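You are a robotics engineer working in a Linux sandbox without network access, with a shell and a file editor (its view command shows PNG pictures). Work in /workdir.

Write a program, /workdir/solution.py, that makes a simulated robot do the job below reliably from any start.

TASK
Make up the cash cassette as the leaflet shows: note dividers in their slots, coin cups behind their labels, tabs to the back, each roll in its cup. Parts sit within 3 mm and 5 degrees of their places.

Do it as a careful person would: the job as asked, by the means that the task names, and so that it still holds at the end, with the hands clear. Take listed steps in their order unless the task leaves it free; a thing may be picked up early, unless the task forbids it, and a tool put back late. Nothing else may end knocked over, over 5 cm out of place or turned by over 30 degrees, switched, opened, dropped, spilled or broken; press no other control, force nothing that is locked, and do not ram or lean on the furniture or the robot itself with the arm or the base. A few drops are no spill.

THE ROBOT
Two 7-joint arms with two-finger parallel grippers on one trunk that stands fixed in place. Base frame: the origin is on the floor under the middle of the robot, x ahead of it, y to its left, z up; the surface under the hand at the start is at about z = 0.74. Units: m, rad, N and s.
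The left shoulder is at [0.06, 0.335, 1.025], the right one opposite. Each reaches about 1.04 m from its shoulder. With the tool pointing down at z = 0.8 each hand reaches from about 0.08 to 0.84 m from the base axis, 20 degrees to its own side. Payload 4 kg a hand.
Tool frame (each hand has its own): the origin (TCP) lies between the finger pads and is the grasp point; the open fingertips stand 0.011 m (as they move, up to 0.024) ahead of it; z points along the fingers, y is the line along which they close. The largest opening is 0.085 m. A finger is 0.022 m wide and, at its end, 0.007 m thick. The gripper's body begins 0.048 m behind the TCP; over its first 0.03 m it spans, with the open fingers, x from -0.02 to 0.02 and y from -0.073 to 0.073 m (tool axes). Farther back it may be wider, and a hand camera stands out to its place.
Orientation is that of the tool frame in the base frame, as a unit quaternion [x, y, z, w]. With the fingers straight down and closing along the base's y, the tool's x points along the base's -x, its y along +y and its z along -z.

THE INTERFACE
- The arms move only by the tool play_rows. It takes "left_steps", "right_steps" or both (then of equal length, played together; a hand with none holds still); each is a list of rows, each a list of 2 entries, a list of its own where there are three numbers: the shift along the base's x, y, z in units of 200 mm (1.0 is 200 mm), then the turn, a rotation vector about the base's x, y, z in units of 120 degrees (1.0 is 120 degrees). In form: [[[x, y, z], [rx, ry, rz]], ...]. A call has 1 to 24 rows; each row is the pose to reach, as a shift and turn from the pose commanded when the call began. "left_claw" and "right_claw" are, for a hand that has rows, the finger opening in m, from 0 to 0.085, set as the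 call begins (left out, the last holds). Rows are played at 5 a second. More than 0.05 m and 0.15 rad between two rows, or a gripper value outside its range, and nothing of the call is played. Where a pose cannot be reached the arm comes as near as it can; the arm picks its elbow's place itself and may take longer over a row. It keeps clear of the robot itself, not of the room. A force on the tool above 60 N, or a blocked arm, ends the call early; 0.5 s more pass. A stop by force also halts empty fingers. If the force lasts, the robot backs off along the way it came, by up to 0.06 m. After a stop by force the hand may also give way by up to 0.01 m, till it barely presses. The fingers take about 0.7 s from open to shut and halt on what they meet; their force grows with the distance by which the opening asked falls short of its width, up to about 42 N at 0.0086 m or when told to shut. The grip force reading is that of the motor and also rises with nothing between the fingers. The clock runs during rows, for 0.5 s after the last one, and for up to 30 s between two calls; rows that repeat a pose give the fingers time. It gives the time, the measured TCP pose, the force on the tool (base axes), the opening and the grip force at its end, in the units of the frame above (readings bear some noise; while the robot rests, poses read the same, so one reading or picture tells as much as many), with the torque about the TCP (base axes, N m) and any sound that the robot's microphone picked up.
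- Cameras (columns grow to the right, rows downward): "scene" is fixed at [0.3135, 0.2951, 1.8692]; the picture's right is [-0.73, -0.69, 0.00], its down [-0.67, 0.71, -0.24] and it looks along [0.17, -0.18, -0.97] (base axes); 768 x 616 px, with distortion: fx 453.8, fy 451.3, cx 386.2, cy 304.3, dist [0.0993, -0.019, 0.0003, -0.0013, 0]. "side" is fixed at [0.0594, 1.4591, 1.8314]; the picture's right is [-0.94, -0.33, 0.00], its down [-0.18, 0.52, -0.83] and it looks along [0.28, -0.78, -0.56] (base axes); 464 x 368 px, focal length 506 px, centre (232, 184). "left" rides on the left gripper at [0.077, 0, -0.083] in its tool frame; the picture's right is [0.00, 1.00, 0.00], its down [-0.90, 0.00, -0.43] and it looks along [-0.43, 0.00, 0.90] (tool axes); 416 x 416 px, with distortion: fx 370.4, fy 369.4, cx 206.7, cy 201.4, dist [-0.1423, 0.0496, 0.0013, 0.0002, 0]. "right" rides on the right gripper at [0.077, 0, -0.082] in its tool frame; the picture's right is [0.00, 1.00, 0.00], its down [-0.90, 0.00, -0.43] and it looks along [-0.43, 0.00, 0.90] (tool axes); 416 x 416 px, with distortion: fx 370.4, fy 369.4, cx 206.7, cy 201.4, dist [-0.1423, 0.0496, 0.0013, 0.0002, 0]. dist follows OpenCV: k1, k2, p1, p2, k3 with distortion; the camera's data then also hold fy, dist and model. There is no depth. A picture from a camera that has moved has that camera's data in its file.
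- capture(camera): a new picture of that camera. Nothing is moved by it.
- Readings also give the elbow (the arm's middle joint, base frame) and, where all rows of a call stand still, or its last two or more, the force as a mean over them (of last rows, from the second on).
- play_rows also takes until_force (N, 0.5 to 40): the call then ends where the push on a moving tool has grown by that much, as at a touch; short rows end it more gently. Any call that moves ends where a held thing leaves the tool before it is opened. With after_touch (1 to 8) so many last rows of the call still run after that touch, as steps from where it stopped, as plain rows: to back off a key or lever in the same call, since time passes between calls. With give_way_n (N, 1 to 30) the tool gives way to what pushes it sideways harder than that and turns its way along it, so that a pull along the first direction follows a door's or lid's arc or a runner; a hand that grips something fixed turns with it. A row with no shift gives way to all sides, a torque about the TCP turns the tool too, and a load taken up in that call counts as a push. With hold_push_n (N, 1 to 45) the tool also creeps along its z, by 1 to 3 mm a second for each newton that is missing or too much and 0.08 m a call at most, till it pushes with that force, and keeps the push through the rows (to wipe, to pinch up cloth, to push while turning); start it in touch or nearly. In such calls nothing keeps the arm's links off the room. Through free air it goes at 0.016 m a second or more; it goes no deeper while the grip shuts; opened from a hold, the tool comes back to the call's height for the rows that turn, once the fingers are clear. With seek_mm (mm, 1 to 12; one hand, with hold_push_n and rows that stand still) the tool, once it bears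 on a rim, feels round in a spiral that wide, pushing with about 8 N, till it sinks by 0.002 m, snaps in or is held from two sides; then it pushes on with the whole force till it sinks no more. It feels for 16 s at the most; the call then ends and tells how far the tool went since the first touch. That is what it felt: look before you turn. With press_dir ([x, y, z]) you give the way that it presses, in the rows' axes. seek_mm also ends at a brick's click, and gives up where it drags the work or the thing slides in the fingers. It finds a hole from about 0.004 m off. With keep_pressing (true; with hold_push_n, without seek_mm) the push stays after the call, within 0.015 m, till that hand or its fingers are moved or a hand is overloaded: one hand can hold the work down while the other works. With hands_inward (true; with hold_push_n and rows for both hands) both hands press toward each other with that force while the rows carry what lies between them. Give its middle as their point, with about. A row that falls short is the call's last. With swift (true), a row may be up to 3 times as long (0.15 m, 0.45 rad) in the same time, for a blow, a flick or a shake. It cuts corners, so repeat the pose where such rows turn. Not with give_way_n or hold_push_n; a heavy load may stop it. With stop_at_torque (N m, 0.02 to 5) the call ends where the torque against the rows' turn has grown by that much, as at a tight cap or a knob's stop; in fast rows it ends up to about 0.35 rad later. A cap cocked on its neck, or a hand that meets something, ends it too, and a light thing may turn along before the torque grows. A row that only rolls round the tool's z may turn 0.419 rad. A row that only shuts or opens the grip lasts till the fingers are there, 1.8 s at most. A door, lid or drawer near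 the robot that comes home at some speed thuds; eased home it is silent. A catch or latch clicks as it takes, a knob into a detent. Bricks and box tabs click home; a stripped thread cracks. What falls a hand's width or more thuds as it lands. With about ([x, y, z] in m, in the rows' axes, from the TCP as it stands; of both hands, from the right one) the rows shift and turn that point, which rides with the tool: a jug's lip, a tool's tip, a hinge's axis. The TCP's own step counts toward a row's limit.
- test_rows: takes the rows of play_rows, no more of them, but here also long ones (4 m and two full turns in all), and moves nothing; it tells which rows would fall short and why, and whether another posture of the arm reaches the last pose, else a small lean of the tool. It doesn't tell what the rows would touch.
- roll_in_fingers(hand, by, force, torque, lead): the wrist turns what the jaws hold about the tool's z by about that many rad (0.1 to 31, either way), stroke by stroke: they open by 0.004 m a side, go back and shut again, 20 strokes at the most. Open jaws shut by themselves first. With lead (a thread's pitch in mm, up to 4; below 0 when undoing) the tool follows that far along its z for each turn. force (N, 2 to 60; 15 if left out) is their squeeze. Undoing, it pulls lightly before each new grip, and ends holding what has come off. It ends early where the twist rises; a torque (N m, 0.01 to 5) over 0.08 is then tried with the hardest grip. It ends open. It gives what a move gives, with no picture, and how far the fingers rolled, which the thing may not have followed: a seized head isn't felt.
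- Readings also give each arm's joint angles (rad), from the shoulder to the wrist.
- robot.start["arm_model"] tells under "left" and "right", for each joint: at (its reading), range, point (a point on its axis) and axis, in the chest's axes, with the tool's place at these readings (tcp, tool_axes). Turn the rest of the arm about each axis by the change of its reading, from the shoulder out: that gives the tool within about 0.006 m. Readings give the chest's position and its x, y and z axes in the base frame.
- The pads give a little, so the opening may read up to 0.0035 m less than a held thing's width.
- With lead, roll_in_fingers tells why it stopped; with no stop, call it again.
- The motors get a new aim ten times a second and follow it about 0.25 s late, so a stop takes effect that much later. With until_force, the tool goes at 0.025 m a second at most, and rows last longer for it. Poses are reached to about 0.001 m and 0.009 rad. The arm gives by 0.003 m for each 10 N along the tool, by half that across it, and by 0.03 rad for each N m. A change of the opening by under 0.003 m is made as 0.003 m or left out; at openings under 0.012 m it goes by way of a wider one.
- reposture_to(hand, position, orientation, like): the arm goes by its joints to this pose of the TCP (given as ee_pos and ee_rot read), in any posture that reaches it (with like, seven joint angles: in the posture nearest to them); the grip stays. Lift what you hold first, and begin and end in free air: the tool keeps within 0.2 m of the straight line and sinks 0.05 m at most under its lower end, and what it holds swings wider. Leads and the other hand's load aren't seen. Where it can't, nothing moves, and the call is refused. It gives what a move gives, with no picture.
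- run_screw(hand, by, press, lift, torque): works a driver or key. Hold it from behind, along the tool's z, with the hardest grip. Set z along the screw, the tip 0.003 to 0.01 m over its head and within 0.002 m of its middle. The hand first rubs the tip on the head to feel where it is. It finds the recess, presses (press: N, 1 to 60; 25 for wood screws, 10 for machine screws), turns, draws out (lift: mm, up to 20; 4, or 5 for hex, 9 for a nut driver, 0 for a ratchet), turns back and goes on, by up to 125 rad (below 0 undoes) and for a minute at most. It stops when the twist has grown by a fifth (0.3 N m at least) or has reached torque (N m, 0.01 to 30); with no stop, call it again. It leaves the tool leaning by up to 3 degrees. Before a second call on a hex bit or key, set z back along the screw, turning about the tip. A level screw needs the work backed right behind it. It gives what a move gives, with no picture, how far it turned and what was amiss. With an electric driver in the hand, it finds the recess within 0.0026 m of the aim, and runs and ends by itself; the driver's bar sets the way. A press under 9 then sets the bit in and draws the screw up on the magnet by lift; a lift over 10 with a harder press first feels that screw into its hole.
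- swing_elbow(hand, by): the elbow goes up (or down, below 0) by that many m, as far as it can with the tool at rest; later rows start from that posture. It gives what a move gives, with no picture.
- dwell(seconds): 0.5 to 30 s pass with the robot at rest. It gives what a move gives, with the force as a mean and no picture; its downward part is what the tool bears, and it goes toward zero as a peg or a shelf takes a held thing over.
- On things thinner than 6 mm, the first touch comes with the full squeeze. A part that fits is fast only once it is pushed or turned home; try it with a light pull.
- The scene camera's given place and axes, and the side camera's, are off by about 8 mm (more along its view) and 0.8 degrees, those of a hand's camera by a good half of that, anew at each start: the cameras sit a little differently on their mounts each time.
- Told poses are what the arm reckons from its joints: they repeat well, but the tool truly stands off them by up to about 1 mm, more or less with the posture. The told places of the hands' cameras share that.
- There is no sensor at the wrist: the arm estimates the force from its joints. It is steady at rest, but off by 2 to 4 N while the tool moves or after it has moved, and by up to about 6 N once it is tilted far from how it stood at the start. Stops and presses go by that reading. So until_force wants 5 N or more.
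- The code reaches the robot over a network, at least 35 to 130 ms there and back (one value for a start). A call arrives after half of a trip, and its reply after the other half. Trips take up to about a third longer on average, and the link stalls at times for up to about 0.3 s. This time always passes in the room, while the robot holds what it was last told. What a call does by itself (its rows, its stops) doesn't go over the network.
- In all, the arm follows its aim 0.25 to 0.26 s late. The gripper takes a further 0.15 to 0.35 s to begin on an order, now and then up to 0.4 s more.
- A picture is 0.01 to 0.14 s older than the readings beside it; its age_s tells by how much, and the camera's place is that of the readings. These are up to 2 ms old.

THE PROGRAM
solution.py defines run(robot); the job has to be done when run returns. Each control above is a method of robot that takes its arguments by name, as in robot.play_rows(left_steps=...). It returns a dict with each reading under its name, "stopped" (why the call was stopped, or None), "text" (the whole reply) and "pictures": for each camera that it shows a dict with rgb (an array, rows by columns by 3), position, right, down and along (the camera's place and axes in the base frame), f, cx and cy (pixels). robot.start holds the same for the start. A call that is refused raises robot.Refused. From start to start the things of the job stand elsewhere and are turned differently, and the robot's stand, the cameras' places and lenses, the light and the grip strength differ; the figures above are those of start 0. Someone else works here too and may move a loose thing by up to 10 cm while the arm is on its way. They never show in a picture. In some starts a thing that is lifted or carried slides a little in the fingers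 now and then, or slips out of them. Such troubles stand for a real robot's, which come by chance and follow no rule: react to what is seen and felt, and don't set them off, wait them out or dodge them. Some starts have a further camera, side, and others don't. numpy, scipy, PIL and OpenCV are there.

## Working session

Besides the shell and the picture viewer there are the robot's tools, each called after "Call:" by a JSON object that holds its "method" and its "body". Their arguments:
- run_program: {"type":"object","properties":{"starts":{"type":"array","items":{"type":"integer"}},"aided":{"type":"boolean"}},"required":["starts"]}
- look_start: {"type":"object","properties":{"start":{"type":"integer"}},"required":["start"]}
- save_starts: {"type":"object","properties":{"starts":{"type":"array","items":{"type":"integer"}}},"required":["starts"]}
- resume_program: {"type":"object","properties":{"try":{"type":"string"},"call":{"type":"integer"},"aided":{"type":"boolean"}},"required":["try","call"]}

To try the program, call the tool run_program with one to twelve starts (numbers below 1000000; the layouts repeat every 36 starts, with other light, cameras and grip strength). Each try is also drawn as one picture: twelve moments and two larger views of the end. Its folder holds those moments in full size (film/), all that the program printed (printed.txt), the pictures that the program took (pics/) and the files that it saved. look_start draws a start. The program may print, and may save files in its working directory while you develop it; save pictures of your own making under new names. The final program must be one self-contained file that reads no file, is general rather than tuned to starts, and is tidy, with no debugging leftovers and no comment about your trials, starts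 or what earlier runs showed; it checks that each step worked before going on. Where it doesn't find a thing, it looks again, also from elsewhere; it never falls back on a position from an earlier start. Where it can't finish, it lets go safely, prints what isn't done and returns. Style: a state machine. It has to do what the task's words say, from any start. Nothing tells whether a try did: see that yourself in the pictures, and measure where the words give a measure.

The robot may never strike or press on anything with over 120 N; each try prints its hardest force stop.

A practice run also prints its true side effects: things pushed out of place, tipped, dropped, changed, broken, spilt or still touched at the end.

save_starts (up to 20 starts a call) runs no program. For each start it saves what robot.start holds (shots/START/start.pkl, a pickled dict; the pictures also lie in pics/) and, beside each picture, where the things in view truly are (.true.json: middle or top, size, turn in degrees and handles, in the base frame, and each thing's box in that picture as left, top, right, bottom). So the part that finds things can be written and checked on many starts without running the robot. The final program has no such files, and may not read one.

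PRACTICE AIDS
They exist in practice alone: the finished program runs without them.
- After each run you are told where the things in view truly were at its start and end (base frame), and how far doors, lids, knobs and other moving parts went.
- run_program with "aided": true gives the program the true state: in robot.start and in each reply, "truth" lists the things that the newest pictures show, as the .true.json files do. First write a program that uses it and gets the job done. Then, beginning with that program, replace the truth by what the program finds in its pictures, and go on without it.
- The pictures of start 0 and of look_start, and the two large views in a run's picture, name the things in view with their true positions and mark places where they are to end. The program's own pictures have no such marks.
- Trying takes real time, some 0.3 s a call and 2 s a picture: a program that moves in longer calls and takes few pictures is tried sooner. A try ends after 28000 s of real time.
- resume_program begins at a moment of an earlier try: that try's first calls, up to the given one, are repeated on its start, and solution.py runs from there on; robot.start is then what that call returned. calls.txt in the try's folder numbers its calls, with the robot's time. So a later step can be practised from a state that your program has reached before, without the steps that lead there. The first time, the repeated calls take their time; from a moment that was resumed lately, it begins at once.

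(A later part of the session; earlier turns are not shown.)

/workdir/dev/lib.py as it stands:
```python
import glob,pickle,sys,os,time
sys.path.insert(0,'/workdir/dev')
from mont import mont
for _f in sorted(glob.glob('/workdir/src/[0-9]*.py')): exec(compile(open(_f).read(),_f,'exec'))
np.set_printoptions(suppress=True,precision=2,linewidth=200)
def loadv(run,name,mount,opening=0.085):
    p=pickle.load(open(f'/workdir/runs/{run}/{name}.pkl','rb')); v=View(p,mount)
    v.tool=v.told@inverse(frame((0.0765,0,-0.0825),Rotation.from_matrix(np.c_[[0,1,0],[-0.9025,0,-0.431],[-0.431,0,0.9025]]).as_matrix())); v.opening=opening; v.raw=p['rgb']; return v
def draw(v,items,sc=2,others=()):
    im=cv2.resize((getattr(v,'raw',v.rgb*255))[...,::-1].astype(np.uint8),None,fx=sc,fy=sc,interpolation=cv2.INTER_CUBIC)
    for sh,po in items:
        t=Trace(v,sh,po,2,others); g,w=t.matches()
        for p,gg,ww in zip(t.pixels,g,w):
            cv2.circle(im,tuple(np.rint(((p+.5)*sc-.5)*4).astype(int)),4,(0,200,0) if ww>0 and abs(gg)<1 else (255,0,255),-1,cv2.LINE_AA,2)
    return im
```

Call:
{"method": "run_program", "body": {"starts": [168,169,170,171,172,173,174,175,176,177,178,179]}}

```text
start 168: the program ran to its end; ended at 1130 s after 509 calls; force stops 0; side effects: none; picture: runs/045_start168/film.png
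truly, at the start (base frame, m): note divider middle [0.783, -0.302, 0.769], turned -129.0 degrees; note divider middle [0.808, -0.321, 0.769], turned -129.0 degrees; note divider middle [0.833, -0.341, 0.769], turned -129.0 degrees; one cent cup middle [0.63, 0.302, 0.767], turned -87.0 degrees; two cent cup middle [0.492, 0.466, 0.767], turned -75.0 degrees; five cent cup middle [0.475, 0.387, 0.767], turned -91.0 degrees; ten cent cup middle [0.46, 0.231, 0.767], turned -86.0 degrees; twenty cent cup middle [0.681, 0.372, 0.767], turned -79.0 degrees; fifty cent cup middle [0.626, 0.44, 0.767], turned -87.0 degrees; one euro cup middle [0.473, 0.315, 0.767], turned -88.0 degrees; two euro cup middle [0.646, 0.232, 0.767], turned -90.0 degrees; one cent roll middle [0.479, -0.358, 0.758], turned -84.0 degrees; two cent roll middle [0.596, -0.395, 0.76], turned -84.0 degrees; five cent roll middle [0.581, -0.246, 0.761], turned -84.0 degrees; ten cent roll middle [0.474, -0.307, 0.76], turned -84.0 degrees; twenty cent roll middle [0.591, -0.346, 0.761], turned -84.0 degrees
truly, at the end (base frame, m): note divider middle [0.647, -0.088, 0.771], turned 180.0 degrees; note divider middle [0.646, 0.001, 0.771], turned -180.0 degrees; note divider middle [0.646, 0.089, 0.771], turned -180.0 degrees; one cent cup middle [0.508, 0.154, 0.774], turned -90.0 degrees; two cent cup middle [0.508, 0.11, 0.774], turned -90.0 degrees; five cent cup middle [0.508, 0.066, 0.774], turned -90.0 degrees; ten cent cup middle [0.508, 0.022, 0.774], turned -90.0 degrees; twenty cent cup middle [0.508, -0.022, 0.774], turned -90.0 degrees; fifty cent cup middle [0.509, -0.065, 0.774], turned -90.0 degrees; one euro cup middle [0.508, -0.11, 0.774], turned -90.0 degrees; two euro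 cup middle [0.508, -0.154, 0.774], turned -90.0 degrees; one cent roll middle [0.508, 0.155, 0.759], turned -91.0 degrees; two cent roll middle [0.508, 0.111, 0.761], turned -90.0 degrees; five cent roll middle [0.508, 0.066, 0.762], turned -90.0 degrees; ten cent roll middle [0.508, 0.023, 0.761], turned -90.0 degrees; twenty cent roll middle [0.506, -0.022, 0.762], turned -89.0 degrees
The cassette is made up.

start 169: the program ran to its end; ended at 1178 s after 531 calls; force stops 0; side effects: none; picture: runs/045_start169/film.png
truly, at the start (base frame, m): note divider middle [0.776, -0.409, 0.769], turned -79.0 degrees; note divider middle [0.808, -0.403, 0.769], turned -79.0 degrees; note divider middle [0.839, -0.397, 0.769], turned -79.0 degrees; one cent cup middle [0.668, 0.25, 0.767], turned -86.0 degrees; two cent cup middle [0.528, 0.398, 0.767], turned -78.0 degrees; five cent cup middle [0.508, 0.328, 0.767], turned -93.0 degrees; ten cent cup middle [0.551, 0.174, 0.767], turned -91.0 degrees; twenty cent cup middle [0.772, 0.315, 0.767], turned -89.0 degrees; fifty cent cup middle [0.669, 0.395, 0.767], turned -98.0 degrees; one euro cup middle [0.522, 0.251, 0.767], turned -95.0 degrees; two euro cup middle [0.68, 0.182, 0.767], turned -93.0 degrees; one cent roll middle [0.535, -0.44, 0.758], turned -90.0 degrees; two cent roll middle [0.647, -0.489, 0.76], turned -90.0 degrees; five cent roll middle [0.648, -0.34, 0.761], turned -90.0 degrees; ten cent roll middle [0.536, -0.389, 0.76], turned -90.0 degrees; twenty cent roll middle [0.647, -0.44, 0.761], turned -90.0 degrees
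truly, at the end (base frame, m): note divider middle [0.696, -0.138, 0.771], turned 0.0 degrees; note divider middle [0.697, -0.05, 0.771], turned 0.0 degrees; note divider middle [0.696, 0.038, 0.771], turned 0.0 degrees; one cent cup middle [0.559, 0.104, 0.774], turned -90.0 degrees; two cent cup middle [0.558, 0.06, 0.774], turned -90.0 degrees; five cent cup middle [0.558, 0.016, 0.774], turned -90.0 degrees; ten cent cup middle [0.558, -0.027, 0.774], turned -90.0 degrees; twenty cent cup middle [0.559, -0.072, 0.774], turned -90.0 degrees; fifty cent cup middle [0.558, -0.115, 0.774], turned -90.0 degrees; one euro cup middle [0.558, -0.16, 0.774], turned -90.0 degrees; two euro cup middle [0.558, -0.204, 0.774], turned -90.0 degrees; one cent roll middle [0.558, 0.104, 0.759], turned -90.0 degrees; two cent roll middle [0.558, 0.061, 0.761], turned -90.0 degrees; five cent roll middle [0.557, 0.017, 0.762], turned -89.0 degrees; ten cent roll middle [0.557, -0.029, 0.761], turned -90.0 degrees; twenty cent roll middle [0.557, -0.072, 0.762], turned -88.0 degrees
The cassette is made up.

start 170: the program ran to its end; ended at 1151 s after 535 calls; force stops 0; side effects: none; picture: runs/045_start170/film.png
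truly, at the start (base frame, m): note divider middle [0.684, -0.343, 0.769], turned -58.0 degrees; note divider middle [0.712, -0.327, 0.769], turned -58.0 degrees; note divider middle [0.739, -0.31, 0.769], turned -58.0 degrees; one cent cup middle [0.569, 0.304, 0.767], turned -86.0 degrees; two cent cup middle [0.448, 0.477, 0.767], turned -96.0 degrees; five cent cup middle [0.426, 0.394, 0.767], turned -74.0 degrees; ten cent cup middle [0.416, 0.233, 0.767], turned -104.0 degrees; twenty cent cup middle [0.571, 0.388, 0.767], turned -79.0 degrees; fifty cent cup middle [0.666, 0.456, 0.767], turned 88.0 degrees; one euro cup middle [0.432, 0.312, 0.767], turned -87.0 degrees; two euro cup middle [0.627, 0.227, 0.767], turned -92.0 degrees; one cent roll middle [0.417, -0.35, 0.758], turned -86.0 degrees; two cent roll middle [0.532, -0.39, 0.76], turned -86.0 degrees; five cent roll middle [0.521, -0.241, 0.761], turned -86.0 degrees; ten cent roll middle [0.413, -0.299, 0.76], turned -86.0 degrees; twenty cent roll middle [0.528, -0.341, 0.761], turned -86.0 degrees
truly, at the end (base frame, m): note divider middle [0.596, -0.087, 0.771], turned 0.0 degrees; note divider middle [0.597, 0.0, 0.771], turned 0.0 degrees; note divider middle [0.596, 0.089, 0.771], turned 0.0 degrees; one cent cup middle [0.458, 0.154, 0.774], turned -90.0 degrees; two cent cup middle [0.458, 0.11, 0.774], turned -90.0 degrees; five cent cup middle [0.458, 0.066, 0.774], turned -90.0 degrees; ten cent cup middle [0.457, 0.023, 0.774], turned -90.0 degrees; twenty cent cup middle [0.458, -0.022, 0.774], turned -90.0 degrees; fifty cent cup middle [0.458, -0.066, 0.774], turned -90.0 degrees; one euro cup middle [0.458, -0.11, 0.774], turned -90.0 degrees; two euro cup middle [0.458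, -0.154, 0.774], turned -90.0 degrees; one cent roll middle [0.458, 0.154, 0.759], turned -90.0 degrees; two cent roll middle [0.458, 0.11, 0.761], turned -90.0 degrees; five cent roll middle [0.459, 0.065, 0.762], turned -90.0 degrees; ten cent roll middle [0.457, 0.021, 0.761], turned -89.0 degrees; twenty cent roll middle [0.457, -0.021, 0.762], turned -90.0 degrees
The cassette is made up.

start 171: the program ran to its end; ended at 1094 s after 531 calls; force stops 0; side effects: none; picture: runs/045_start171/film.png
truly, at the start (base frame, m): note divider middle [0.705, -0.308, 0.769], turned -57.0 degrees; note divider middle [0.731, -0.291, 0.769], turned -57.0 degrees; note divider middle [0.758, -0.273, 0.769], turned -57.0 degrees; one cent cup middle [0.652, 0.305, 0.767], turned -95.0 degrees; two cent cup middle [0.464, 0.465, 0.767], turned 102.0 degrees; five cent cup middle [0.483, 0.386, 0.767], turned -83.0 degrees; ten cent cup middle [0.467, 0.22, 0.767], turned -95.0 degrees; twenty cent cup middle [0.616, 0.382, 0.767], turned -87.0 degrees; fifty cent cup middle [0.645, 0.486, 0.767], turned -99.0 degrees; one euro cup middle [0.481, 0.3, 0.767], turned -94.0 degrees; two euro cup middle [0.609, 0.22, 0.767], turned -92.0 degrees; one cent roll middle [0.472, -0.37, 0.758], turned -87.0 degrees; two cent roll middle [0.586, -0.412, 0.76], turned -87.0 degrees; five cent roll middle [0.579, -0.263, 0.761], turned -87.0 degrees; ten cent roll middle [0.469, -0.318, 0.76], turned -87.0 degrees; twenty cent roll middle [0.584, -0.363, 0.761], turned -87.0 degrees
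truly, at the end (base frame, m): note divider middle [0.647, -0.087, 0.771], turned 0.0 degrees; note divider middle [0.646, 0.001, 0.771], turned 0.0 degrees; note divider middle [0.646, 0.089, 0.771], turned 0.0 degrees; one cent cup middle [0.508, 0.154, 0.774], turned -90.0 degrees; two cent cup middle [0.508, 0.111, 0.774], turned -90.0 degrees; five cent cup middle [0.509, 0.067, 0.774], turned -90.0 degrees; ten cent cup middle [0.507, 0.022, 0.774], turned -90.0 degrees; twenty cent cup middle [0.509, -0.022, 0.774], turned -90.0 degrees; fifty cent cup middle [0.508, -0.066, 0.774], turned -90.0 degrees; one euro cup middle [0.508, -0.11, 0.774], turned -90.0 degrees; two euro cup middle [0.508, -0.154, 0.774], turned -90.0 degrees; one cent roll middle [0.509, 0.154, 0.759], turned -90.0 degrees; two cent roll middle [0.509, 0.109, 0.761], turned -90.0 degrees; five cent roll middle [0.508, 0.065, 0.762], turned -90.0 degrees; ten cent roll middle [0.508, 0.023, 0.761], turned -90.0 degrees; twenty cent roll middle [0.509, -0.022, 0.762], turned -88.0 degrees
The cassette is made up.

start 172: the program ran to its end; ended at 1085 s after 502 calls; force stops 0; side effects: none; picture: runs/045_start172/film.png
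truly, at the start (base frame, m): note divider middle [0.792, -0.377, 0.769], turned -60.0 degrees; note divider middle [0.819, -0.361, 0.769], turned -60.0 degrees; note divider middle [0.847, -0.345, 0.769], turned -60.0 degrees; one cent cup middle [0.666, 0.251, 0.767], turned -85.0 degrees; two cent cup middle [0.487, 0.43, 0.767], turned -112.0 degrees; five cent cup middle [0.499, 0.348, 0.767], turned -94.0 degrees; ten cent cup middle [0.485, 0.186, 0.767], turned -97.0 degrees; twenty cent cup middle [0.649, 0.326, 0.767], turned -81.0 degrees; fifty cent cup middle [0.709, 0.419, 0.767], turned -84.0 degrees; one euro cup middle [0.461, 0.273, 0.767], turned -88.0 degrees; two euro cup middle [0.627, 0.187, 0.767], turned -86.0 degrees; one cent roll middle [0.478, -0.416, 0.758], turned -91.0 degrees; two cent roll middle [0.589, -0.467, 0.76], turned -91.0 degrees; five cent roll middle [0.592, -0.317, 0.761], turned -91.0 degrees; ten cent roll middle [0.479, -0.364, 0.76], turned -91.0 degrees; twenty cent roll middle [0.59, -0.417, 0.761], turned -91.0 degrees
truly, at the end (base frame, m): note divider middle [0.647, -0.137, 0.771], turned 0.0 degrees; note divider middle [0.647, -0.05, 0.771], turned 0.0 degrees; note divider middle [0.647, 0.039, 0.771], turned 0.0 degrees; one cent cup middle [0.508, 0.104, 0.774], turned -90.0 degrees; two cent cup middle [0.509, 0.06, 0.774], turned -90.0 degrees; five cent cup middle [0.508, 0.016, 0.774], turned -90.0 degrees; ten cent cup middle [0.508, -0.028, 0.774], turned -90.0 degrees; twenty cent cup middle [0.508, -0.072, 0.774], turned -90.0 degrees; fifty cent cup middle [0.508, -0.116, 0.774], turned -90.0 degrees; one euro cup middle [0.508, -0.16, 0.774], turned -90.0 degrees; two euro cup middle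 [0.508, -0.204, 0.774], turned -90.0 degrees; one cent roll middle [0.508, 0.104, 0.759], turned -90.0 degrees; two cent roll middle [0.508, 0.061, 0.761], turned -90.0 degrees; five cent roll middle [0.507, 0.016, 0.762], turned -89.0 degrees; ten cent roll middle [0.508, -0.028, 0.761], turned -89.0 degrees; twenty cent roll middle [0.508, -0.073, 0.762], turned -89.0 degrees
The cassette is made up.

start 173: the program ran to its end; ended at 1052 s after 497 calls; force stops 0; side effects: none; picture: runs/045_start173/film.png
truly, at the start (base frame, m): note divider middle [0.758, -0.25, 0.769], turned -63.0 degrees; note divider middle [0.786, -0.236, 0.769], turned -63.0 degrees; note divider middle [0.815, -0.222, 0.769], turned -63.0 degrees; one cent cup middle [0.695, 0.351, 0.767], turned -85.0 degrees; two cent cup middle [0.542, 0.507, 0.767], turned -70.0 degrees; five cent cup middle [0.513, 0.416, 0.767], turned -84.0 degrees; ten cent cup middle [0.519, 0.278, 0.767], turned -98.0 degrees; twenty cent cup middle [0.677, 0.432, 0.767], turned -89.0 degrees; fifty cent cup middle [0.702, 0.515, 0.767], turned -111.0 degrees; one euro cup middle [0.535, 0.352, 0.767], turned -89.0 degrees; two euro cup middle [0.692, 0.279, 0.767], turned -93.0 degrees; one cent roll middle [0.523, -0.292, 0.758], turned -95.0 degrees; two cent roll middle [0.63, -0.351, 0.76], turned -95.0 degrees; five cent roll middle [0.644, -0.202, 0.761], turned -95.0 degrees; ten cent roll middle [0.528, -0.241, 0.76], turned -95.0 degrees; twenty cent roll middle [0.635, -0.302, 0.761], turned -95.0 degrees
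truly, at the end (base frame, m): note divider middle [0.697, -0.038, 0.771], turned 0.0 degrees; note divider middle [0.697, 0.05, 0.771], turned 0.0 degrees; note divider middle [0.697, 0.138, 0.771], turned 0.0 degrees; one cent cup middle [0.558, 0.204, 0.774], turned -90.0 degrees; two cent cup middle [0.559, 0.16, 0.774], turned -90.0 degrees; five cent cup middle [0.557, 0.116, 0.774], turned -90.0 degrees; ten cent cup middle [0.558, 0.072, 0.774], turned -90.0 degrees; twenty cent cup middle [0.558, 0.028, 0.774], turned -90.0 degrees; fifty cent cup middle [0.558, -0.016, 0.774], turned -90.0 degrees; one euro cup middle [0.558, -0.06, 0.774], turned -90.0 degrees; two euro cup middle [0.558, -0.104, 0.774], turned -90.0 degrees; one cent roll middle [0.558, 0.203, 0.759], turned -90.0 degrees; two cent roll middle [0.559, 0.159, 0.761], turned -89.0 degrees; five cent roll middle [0.557, 0.116, 0.762], turned -90.0 degrees; ten cent roll middle [0.557, 0.073, 0.761], turned -90.0 degrees; twenty cent roll middle [0.558, 0.027, 0.762], turned -89.0 degrees
The cassette is made up.

start 174: the program ran to its end; ended at 1424 s after 616 calls; force stops 0; side effects: none; picture: runs/045_start174/film.png
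truly, at the start (base frame, m): note divider middle [0.832, -0.396, 0.769], turned -97.0 degrees; note divider middle [0.864, -0.4, 0.769], turned -97.0 degrees; note divider middle [0.896, -0.404, 0.769], turned -97.0 degrees; one cent cup middle [0.751, 0.246, 0.767], turned -86.0 degrees; two cent cup middle [0.554, 0.412, 0.767], turned -94.0 degrees; five cent cup middle [0.591, 0.343, 0.767], turned -92.0 degrees; ten cent cup middle [0.57, 0.188, 0.767], turned -96.0 degrees; twenty cent cup middle [0.776, 0.314, 0.767], turned -93.0 degrees; fifty cent cup middle [0.691, 0.444, 0.767], turned -109.0 degrees; one euro cup middle [0.602, 0.269, 0.767], turned -80.0 degrees; two euro cup middle [0.744, 0.181, 0.767], turned -90.0 degrees; one cent roll middle [0.563, -0.43, 0.758], turned -98.0 degrees; two cent roll middle [0.668, -0.494, 0.76], turned -98.0 degrees; five cent roll middle [0.688, -0.346, 0.761], turned -98.0 degrees; ten cent roll middle [0.571, -0.379, 0.76], turned -98.0 degrees; twenty cent roll middle [0.674, -0.445, 0.761], turned -98.0 degrees
truly, at the end (base frame, m): note divider middle [0.747, -0.138, 0.771], turned -180.0 degrees; note divider middle [0.747, -0.05, 0.771], turned 180.0 degrees; note divider middle [0.747, 0.038, 0.771], turned -180.0 degrees; one cent cup middle [0.609, 0.104, 0.774], turned -90.0 degrees; two cent cup middle [0.608, 0.06, 0.774], turned -90.0 degrees; five cent cup middle [0.608, 0.016, 0.774], turned -90.0 degrees; ten cent cup middle [0.608, -0.028, 0.774], turned -90.0 degrees; twenty cent cup middle [0.608, -0.072, 0.774], turned -90.0 degrees; fifty cent cup middle [0.608, -0.116, 0.774], turned -90.0 degrees; one euro cup middle [0.608, -0.16, 0.774], turned -90.0 degrees; two euro cup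 middle [0.608, -0.204, 0.774], turned -90.0 degrees; one cent roll middle [0.608, 0.105, 0.759], turned -90.0 degrees; two cent roll middle [0.608, 0.061, 0.761], turned -90.0 degrees; five cent roll middle [0.608, 0.016, 0.762], turned -90.0 degrees; ten cent roll middle [0.608, -0.027, 0.761], turned -89.0 degrees; twenty cent roll middle [0.608, -0.071, 0.762], turned -91.0 degrees
The cassette is made up.

start 175: the program ran to its end; ended at 1270 s after 567 calls; force stops 0; side effects: none; picture: runs/045_start175/film.png
truly, at the start (base frame, m): note divider middle [0.75, -0.378, 0.769], turned -105.0 degrees; note divider middle [0.781, -0.386, 0.769], turned -105.0 degrees; note divider middle [0.812, -0.394, 0.769], turned -105.0 degrees; one cent cup middle [0.709, 0.242, 0.767], turned -90.0 degrees; two cent cup middle [0.525, 0.419, 0.767], turned 45.0 degrees; five cent cup middle [0.561, 0.327, 0.767], turned -90.0 degrees; ten cent cup middle [0.52, 0.179, 0.767], turned -86.0 degrees; twenty cent cup middle [0.732, 0.314, 0.767], turned -90.0 degrees; fifty cent cup middle [0.701, 0.421, 0.767], turned -105.0 degrees; one euro cup middle [0.542, 0.253, 0.767], turned -85.0 degrees; two euro cup middle [0.669, 0.176, 0.767], turned -92.0 degrees; one cent roll middle [0.53, -0.421, 0.758], turned -88.0 degrees; two cent roll middle [0.644, -0.465, 0.76], turned -88.0 degrees; five cent roll middle [0.638, -0.316, 0.761], turned -88.0 degrees; ten cent roll middle [0.528, -0.369, 0.76], turned -88.0 degrees; twenty cent roll middle [0.642, -0.415, 0.761], turned -88.0 degrees
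truly, at the end (base frame, m): note divider middle [0.696, -0.138, 0.771], turned 180.0 degrees; note divider middle [0.697, -0.05, 0.771], turned -180.0 degrees; note divider middle [0.696, 0.038, 0.771], turned -180.0 degrees; one cent cup middle [0.558, 0.104, 0.774], turned -90.0 degrees; two cent cup middle [0.559, 0.06, 0.774], turned -90.0 degrees; five cent cup middle [0.558, 0.016, 0.774], turned -90.0 degrees; ten cent cup middle [0.558, -0.028, 0.774], turned -90.0 degrees; twenty cent cup middle [0.558, -0.073, 0.774], turned -90.0 degrees; fifty cent cup middle [0.558, -0.116, 0.774], turned -90.0 degrees; one euro cup middle [0.558, -0.16, 0.774], turned -90.0 degrees; two euro cup middle [0.558, -0.204, 0.774], turned -90.0 degrees; one cent roll middle [0.559, 0.104, 0.759], turned -89.0 degrees; two cent roll middle [0.559, 0.06, 0.76], turned -90.0 degrees; five cent roll middle [0.558, 0.017, 0.762], turned -90.0 degrees; ten cent roll middle [0.559, -0.027, 0.761], turned -90.0 degrees; twenty cent roll middle [0.558, -0.073, 0.762], turned -89.0 degrees
The cassette is made up.

start 176: the program ran to its end; ended at 1110 s after 529 calls; force stops 0; side effects: none; picture: runs/045_start176/film.png
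truly, at the start (base frame, m): note divider middle [0.695, -0.344, 0.769], turned -82.0 degrees; note divider middle [0.727, -0.34, 0.769], turned -82.0 degrees; note divider middle [0.758, -0.335, 0.769], turned -82.0 degrees; one cent cup middle [0.616, 0.25, 0.767], turned -83.0 degrees; two cent cup middle [0.479, 0.423, 0.767], turned -114.0 degrees; five cent cup middle [0.491, 0.316, 0.767], turned -88.0 degrees; ten cent cup middle [0.467, 0.19, 0.767], turned -93.0 degrees; twenty cent cup middle [0.7, 0.323, 0.767], turned -78.0 degrees; fifty cent cup middle [0.689, 0.423, 0.767], turned -66.0 degrees; one euro cup middle [0.485, 0.252, 0.767], turned -89.0 degrees; two euro cup middle [0.604, 0.183, 0.767], turned -94.0 degrees; one cent roll middle [0.481, -0.394, 0.758], turned -90.0 degrees; two cent roll middle [0.593, -0.442, 0.76], turned -90.0 degrees; five cent roll middle [0.593, -0.293, 0.761], turned -90.0 degrees; ten cent roll middle [0.481, -0.343, 0.76], turned -90.0 degrees; twenty cent roll middle [0.593, -0.393, 0.761], turned -90.0 degrees
truly, at the end (base frame, m): note divider middle [0.647, -0.138, 0.771], turned -180.0 degrees; note divider middle [0.646, -0.05, 0.771], turned -180.0 degrees; note divider middle [0.646, 0.038, 0.771], turned 0.0 degrees; one cent cup middle [0.508, 0.104, 0.774], turned -90.0 degrees; two cent cup middle [0.507, 0.06, 0.774], turned -90.0 degrees; five cent cup middle [0.508, 0.016, 0.774], turned -90.0 degrees; ten cent cup middle [0.508, -0.028, 0.774], turned -90.0 degrees; twenty cent cup middle [0.507, -0.072, 0.774], turned -90.0 degrees; fifty cent cup middle [0.508, -0.116, 0.774], turned -90.0 degrees; one euro cup middle [0.508, -0.16, 0.774], turned -90.0 degrees; two euro cup middle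 [0.508, -0.203, 0.774], turned -90.0 degrees; one cent roll middle [0.508, 0.105, 0.759], turned -90.0 degrees; two cent roll middle [0.508, 0.062, 0.76], turned -90.0 degrees; five cent roll middle [0.508, 0.016, 0.762], turned -90.0 degrees; ten cent roll middle [0.508, -0.029, 0.761], turned -90.0 degrees; twenty cent roll middle [0.508, -0.073, 0.762], turned -90.0 degrees
The cassette is made up.

start 177: the program ran to its end; ended at 1154 s after 535 calls; force stops 0; side effects: none; picture: runs/045_start177/film.png
truly, at the start (base frame, m): note divider middle [0.635, -0.314, 0.769], turned -79.0 degrees; note divider middle [0.667, -0.308, 0.769], turned -79.0 degrees; note divider middle [0.698, -0.302, 0.769], turned -79.0 degrees; one cent cup middle [0.585, 0.302, 0.767], turned -87.0 degrees; two cent cup middle [0.442, 0.484, 0.767], turned -92.0 degrees; five cent cup middle [0.427, 0.401, 0.767], turned -74.0 degrees; ten cent cup middle [0.41, 0.225, 0.767], turned -88.0 degrees; twenty cent cup middle [0.618, 0.364, 0.767], turned -87.0 degrees; fifty cent cup middle [0.579, 0.486, 0.767], turned -90.0 degrees; one euro cup middle [0.451, 0.288, 0.767], turned -91.0 degrees; two euro cup middle [0.598, 0.232, 0.767], turned -102.0 degrees; one cent roll middle [0.412, -0.331, 0.758], turned -91.0 degrees; two cent roll middle [0.524, -0.38, 0.76], turned -91.0 degrees; five cent roll middle [0.525, -0.231, 0.761], turned -91.0 degrees; ten cent roll middle [0.413, -0.28, 0.76], turned -91.0 degrees; twenty cent roll middle [0.524, -0.331, 0.761], turned -91.0 degrees
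truly, at the end (base frame, m): note divider middle [0.596, -0.088, 0.771], turned -180.0 degrees; note divider middle [0.597, 0.0, 0.771], turned -180.0 degrees; note divider middle [0.597, 0.088, 0.771], turned 180.0 degrees; one cent cup middle [0.458, 0.154, 0.774], turned -90.0 degrees; two cent cup middle [0.458, 0.11, 0.774], turned -90.0 degrees; five cent cup middle [0.458, 0.066, 0.774], turned -90.0 degrees; ten cent cup middle [0.458, 0.022, 0.774], turned -90.0 degrees; twenty cent cup middle [0.458, -0.022, 0.774], turned -90.0 degrees; fifty cent cup middle [0.458, -0.066, 0.774], turned -90.0 degrees; one euro cup middle [0.458, -0.11, 0.774], turned -90.0 degrees; two euro cup middle [0.458, -0.154, 0.774], turned -90.0 degrees; one cent roll middle [0.458, 0.154, 0.759], turned -90.0 degrees; two cent roll middle [0.457, 0.11, 0.761], turned -90.0 degrees; five cent roll middle [0.459, 0.066, 0.762], turned -90.0 degrees; ten cent roll middle [0.459, 0.022, 0.761], turned -90.0 degrees; twenty cent roll middle [0.458, -0.021, 0.762], turned -90.0 degrees
The cassette is made up.

start 178: the program ran to its end; ended at 1082 s after 506 calls; force stops 0; side effects: none; picture: runs/045_start178/film.png
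truly, at the start (base frame, m): note divider middle [0.758, -0.284, 0.769], turned -108.0 degrees; note divider middle [0.789, -0.294, 0.769], turned -108.0 degrees; note divider middle [0.819, -0.304, 0.769], turned -108.0 degrees; one cent cup middle [0.726, 0.355, 0.767], turned -93.0 degrees; two cent cup middle [0.549, 0.495, 0.767], turned 99.0 degrees; five cent cup middle [0.545, 0.424, 0.767], turned -87.0 degrees; ten cent cup middle [0.544, 0.276, 0.767], turned -97.0 degrees; twenty cent cup middle [0.713, 0.428, 0.767], turned -85.0 degrees; fifty cent cup middle [0.692, 0.518, 0.767], turned -106.0 degrees; one euro cup middle [0.534, 0.351, 0.767], turned -75.0 degrees; two euro cup middle [0.707, 0.279, 0.767], turned -95.0 degrees; one cent roll middle [0.524, -0.323, 0.758], turned -90.0 degrees; two cent roll middle [0.636, -0.37, 0.76], turned -90.0 degrees; five cent roll middle [0.635, -0.221, 0.761], turned -90.0 degrees; ten cent roll middle [0.523, -0.271, 0.76], turned -90.0 degrees; twenty cent roll middle [0.636, -0.321, 0.761], turned -90.0 degrees
truly, at the end (base frame, m): note divider middle [0.697, -0.037, 0.771], turned -180.0 degrees; note divider middle [0.696, 0.05, 0.771], turned -180.0 degrees; note divider middle [0.696, 0.139, 0.771], turned -180.0 degrees; one cent cup middle [0.558, 0.204, 0.774], turned -90.0 degrees; two cent cup middle [0.558, 0.16, 0.774], turned -90.0 degrees; five cent cup middle [0.557, 0.116, 0.774], turned -90.0 degrees; ten cent cup middle [0.559, 0.072, 0.774], turned -90.0 degrees; twenty cent cup middle [0.558, 0.028, 0.774], turned -90.0 degrees; fifty cent cup middle [0.559, -0.015, 0.774], turned -90.0 degrees; one euro cup middle [0.559, -0.06, 0.774], turned -90.0 degrees; two euro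 cup middle [0.558, -0.104, 0.774], turned -90.0 degrees; one cent roll middle [0.558, 0.204, 0.759], turned -90.0 degrees; two cent roll middle [0.557, 0.159, 0.761], turned -90.0 degrees; five cent roll middle [0.557, 0.116, 0.762], turned -90.0 degrees; ten cent roll middle [0.558, 0.073, 0.761], turned -90.0 degrees; twenty cent roll middle [0.558, 0.027, 0.762], turned -90.0 degrees
The cassette is made up.

start 179: the program ran to its end; ended at 1157 s after 531 calls; force stops 0; side effects: none; picture: runs/045_start179/film.png
truly, at the start (base frame, m): note divider middle [0.813, -0.35, 0.769], turned -116.0 degrees; note divider middle [0.842, -0.364, 0.769], turned -116.0 degrees; note divider middle [0.87, -0.378, 0.769], turned -116.0 degrees; one cent cup middle [0.735, 0.248, 0.767], turned -82.0 degrees; two cent cup middle [0.585, 0.432, 0.767], turned -85.0 degrees; five cent cup middle [0.584, 0.344, 0.767], turned -86.0 degrees; ten cent cup middle [0.568, 0.168, 0.767], turned -93.0 degrees; twenty cent cup middle [0.743, 0.329, 0.767], turned -84.0 degrees; fifty cent cup middle [0.743, 0.415, 0.767], turned -71.0 degrees; one euro cup middle [0.587, 0.244, 0.767], turned -94.0 degrees; two euro cup middle [0.76, 0.183, 0.767], turned -93.0 degrees; one cent roll middle [0.565, -0.417, 0.758], turned -99.0 degrees; two cent roll middle [0.668, -0.482, 0.76], turned -99.0 degrees; five cent roll middle [0.691, -0.335, 0.761], turned -99.0 degrees; ten cent roll middle [0.573, -0.366, 0.76], turned -99.0 degrees; twenty cent roll middle [0.675, -0.434, 0.761], turned -99.0 degrees
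truly, at the end (base frame, m): note divider middle [0.747, -0.138, 0.771], turned -180.0 degrees; note divider middle [0.746, -0.05, 0.771], turned -180.0 degrees; note divider middle [0.746, 0.038, 0.771], turned -180.0 degrees; one cent cup middle [0.608, 0.104, 0.774], turned -90.0 degrees; two cent cup middle [0.608, 0.06, 0.774], turned -90.0 degrees; five cent cup middle [0.608, 0.016, 0.774], turned -90.0 degrees; ten cent cup middle [0.608, -0.027, 0.774], turned -90.0 degrees; twenty cent cup middle [0.608, -0.072, 0.774], turned -90.0 degrees; fifty cent cup middle [0.608, -0.116, 0.774], turned -90.0 degrees; one euro cup middle [0.608, -0.16, 0.774], turned -90.0 degrees; two euro cup middle [0.608, -0.204, 0.774], turned -90.0 degrees; one cent roll middle [0.607, 0.104, 0.759], turned -89.0 degrees; two cent roll middle [0.608, 0.059, 0.761], turned -89.0 degrees; five cent roll middle [0.608, 0.016, 0.762], turned -87.0 degrees; ten cent roll middle [0.608, -0.028, 0.761], turned -91.0 degrees; twenty cent roll middle [0.609, -0.071, 0.762], turned -89.0 degrees
The cassette is made up.
```

```bash
cd /workdir/dev && OMP_NUM_THREADS=1 python3 ver.py 045
```

```text
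168 50 ct [0.9 0.5 0.9] 0deg q0.79 | 1 euro [-0.2  0.1  0.4] 2deg q0.81 | 2 euro [-0.4 -1.5  0.9] -0deg q0.71
169 50 ct [ 0.2 -0.9  0.4] -0deg q0.72 | 1 euro [-1.1 -0.4  0.8] 2deg q0.54 | 2 euro [0.5 0.4 0.8] 0deg q0.56
170 50 ct [ 4.9 -1.9  0.9] -0deg q0.59 | 1 euro [23.4  0.7  0.8] 0deg q0.51 | 2 euro [-0.8 -2.  -0.6] -1deg q0.55
171 50 ct [1.4 0.  1.1] -0deg q0.63 | 1 euro [-1.   0.1  0.7] -2deg q0.82 | 2 euro [ 0.3 -1.2  0.9] 0deg q0.80
172 50 ct [ 0.8 -1.3  1.2] 0deg q0.70 | 1 euro [-1.1 -0.4  0.8] 1deg q0.67 | 2 euro [0.5 0.1 1.4] 0deg q0.66
173 50 ct [-0.1 -0.1  0.8] -1deg q0.67 | 1 euro [ 0.6 -0.8  0.7] 0deg q0.66 | 2 euro [ 0.  -0.6 -0.7] 1deg q0.42
174 50 ct [ 0.6 -1.4  1. ] 0deg q0.79 | 1 euro [-0.8  0.2  0.8] -0deg q0.83 | 2 euro [-0.4  0.8  0.9] -1deg q0.68
175 50 ct [-1.8 -0.6  0.6] 1deg q0.72 | 1 euro [-1.3  0.3  0.1] 1deg q0.80 | 2 euro [ 0.9 -0.7  0.7] 0deg q0.77
176 50 ct [ 0.6 -1.2  1.2] 0deg q0.73 | 1 euro [-0.1  0.1  0.5] -2deg q0.78 | 2 euro [0.7 0.3 0.8] 0deg q0.77
177 50 ct [ 1.  -0.7  0.9] -0deg q0.86 | 1 euro [-0.5  0.9  0.8] -1deg q0.85 | 2 euro [-0.  -0.4  0.9] -1deg q0.84
178 50 ct [0.6 0.2 0.8] -1deg q0.71 | 1 euro [-0.8  0.1  0.6] -3deg q0.75 | 2 euro [ 1.5 -0.3  0.8] -1deg q0.72
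179 50 ct [ 0.9 -0.1  0.7] 1deg q0.81 | 1 euro [-0.5  1.7  0.2] 0deg q0.85 | 2 euro [-0.5 -0.5  0.7] -0deg q0.87
```

View /workdir/view/a.png

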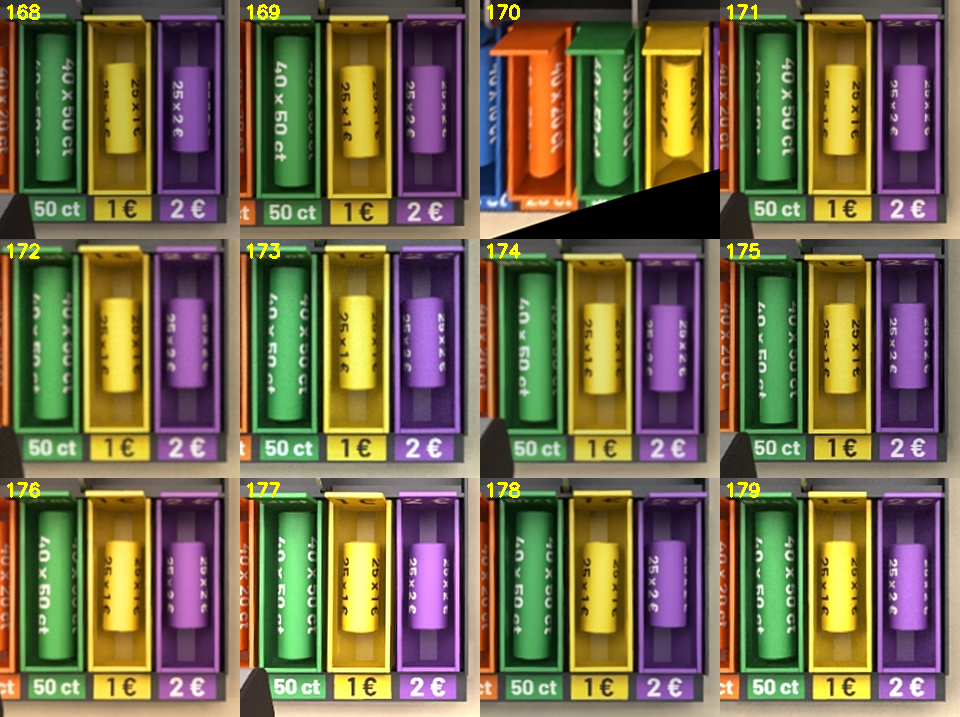

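```bash
cd /workdir; md5sum solution.py; cat dev/ver.py; echo ------; cat dev/story.py; ls runs | grep 045
```

```text
269e34337c36a7d1da121d66eccd0ada  solution.py
from lib import *
import json
from multiprocessing import Pool
CAM=frame((0.0765,0,-0.0825),Rotation.from_matrix(np.c_[[0,1,0],[-0.9025,0,-0.431],[-0.431,0,0.9025]]).as_matrix())
def pic(f):
    p=json.load(open(f)); p['rgb']=cv2.imread(f[:-4]+'png')[...,::-1]
    told=frame(p['position'],Rotation.from_matrix(np.c_[p['right'],p['down'],p['along']]).as_matrix())
    v=View(p,Mount(),told@inverse(CAM),.085); v.raw=p['rgb']; v.f=f; return v
def pics(d): return sorted([f for f in glob.glob(d+'/pics/*.json') if f.endswith(('left.json','right.json'))],key=lambda f:int(os.path.basename(f).split('_')[0]))
def job(d):
    F=pics(d); cas=None
    for f in F[2:8]:
        cas=find_cassette(pic(f))
        if cas is not None: break
    cas=shift(round((cas[0,3]-.529)/.05)*.05+.529,round(cas[1,3]/.05)*.05,TABLE)
    sc=Scene(cas,range(8))
    for t in sc.things: t.pose,t.missing,t.seated=t.seat,False,True
    V=[pic(f) for f in F[-12:]]; rolls=sc.things[11:14] if len(sys.argv)>2 else sc.things[-3:]
    V=[v for v in V if np.mean([v.shows(carry(t.pose,t.shape.core)).mean() for t in rolls])>.6]
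    for v in V:
        f=locate([v],CASSETTE,cas,np.array([.012,.012,.008,0,0,.02]),sc.parts(CASSETTE),FREE,2); v.told=cas@inverse(f.pose)@v.told
    out=[]
    for t in rolls:
        f=t.fit(V,[t.seat],t.play,sc.parts(t),2,SNUG/2); o=(f.pose-t.seat)[:3,3]/MM
        out.append('%s %s %.0fdeg q%.2f'%(t.name[:-5],np.round(o,1),wrap(heading(f.pose)/DEG,180),f.quality))
    c=rolls[1].seat[:3,3]
    v=max(V,key=lambda v:np.mean([v.shows(carry(t.pose,corners(t.shape.bounds))).mean() for t in rolls])*3-np.linalg.norm((v.pose[:3,3]-c)[:2]*(1,2)))
    g=np.array([[c+(x,y,.01) for y in np.arange(.078,-.078,-.00065)] for x in np.arange(.07,-.085,-.00065)])
    p=v.project(g).astype(np.float32)
    return d.split('start')[1],out,cv2.remap(np.ascontiguousarray(v.raw[...,::-1]),p,None,cv2.INTER_CUBIC)
if __name__=='__main__':
    with Pool(2) as P: O=P.map(job,sorted(glob.glob('../runs/%s_start*'%sys.argv[1])))
    for n,o,_ in O: print(n,' | '.join(o))
    mont([o[2] for o in O],'/workdir/view/a.png',4,1,[o[0] for o in O])
------
from ver import *
ims=[];L=[]
for d in sorted(glob.glob('../runs/%s_start*'%sys.argv[1])):
    F=pics(d); J=[json.load(open(f)) for f in F]; A=np.array([j['along'] for j in J])
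    T=[l.split()[1] for l in open(d+'/calls.txt') if 'capture' in l]; T=['0']*(len(F)-len(T))+T
    S=[i for i in range(len(F)-14) if -.55<A[i,1]<-.15 and abs(A[i+1,1])<.2 and .15<A[i+2,1]<.55 and len({f.split('_')[-1] for f in F[i:i+3]})==1]
    G=[]
    for i in S:
        if G and i-G[-1][-1]==3: G[-1].append(i)
        else: G.append([i])
    print(d.split('start')[1],len(F),[(T[g[0]],len(g)) for g in G])
    for g in G:
        ims.append(cv2.imread(F[g[0]+1][:-4]+'png')); L.append('%s %ss x%d'%(d.split('start')[1],T[g[0]].split('.')[0],len(g)))
if ims: mont(ims,'/workdir/view/a.png',5,.6,L)
045_start168
045_start169
045_start170
045_start171
045_start172
045_start173
045_start174
045_start175
045_start176
045_start177
045_start178
045_start179
```

```bash
cd /workdir/dev; export OMP_NUM_THREADS=1
sed -e 's|^    cas=shift(round.*|    cas=shift(.529,0,TABLE)|' -e "s|%s_start\*|%s_start170|" ver.py > ver170.py; python3 ver170.py 045; python3 - <<'E'
import cv2
a=cv2.imread('/workdir/view/a.png'); a=a[:, :260]; cv2.imwrite('/workdir/view/b.png',cv2.resize(a,None,fx=2.5,fy=2.5,interpolation=cv2.INTER_CUBIC))
E
python3 story.py 045
```

```text
170 50 ct [ 1.  -0.5  1.5] -0deg q0.78 | 1 euro [ 0.1 -0.3  1. ] -0deg q0.68 | 2 euro [ 0.4 -0.7  1. ] 0deg q0.69
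168 197 [('29.3', 1), ('980.1', 4)]
169 202 [('30.3', 1), ('496.4', 1), ('573.6', 3), ('884.8', 1)]
170 203 [('29.8', 1), ('823.0', 4)]
171 203 [('30.2', 1), ('786.1', 4)]
172 192 [('32.3', 1), ('823.9', 1)]
173 190 [('30.3', 1), ('277.4', 2)]
174 232 [('29.6', 1), ('697.8', 2), ('834.4', 4), ('1034.8', 1), ('1200.9', 4), ('1319.2', 1)]
175 212 [('31.6', 1), ('595.5', 1), ('700.6', 3), ('956.7', 1)]
176 199 [('29.5', 1), ('219.9', 1), ('278.8', 2)]
177 206 [('30.3', 1), ('645.7', 1), ('715.0', 4)]
178 192 [('31.0', 1)]
179 202 [('30.3', 1), ('398.3', 1), ('473.6', 3), ('905.2', 1)]
```

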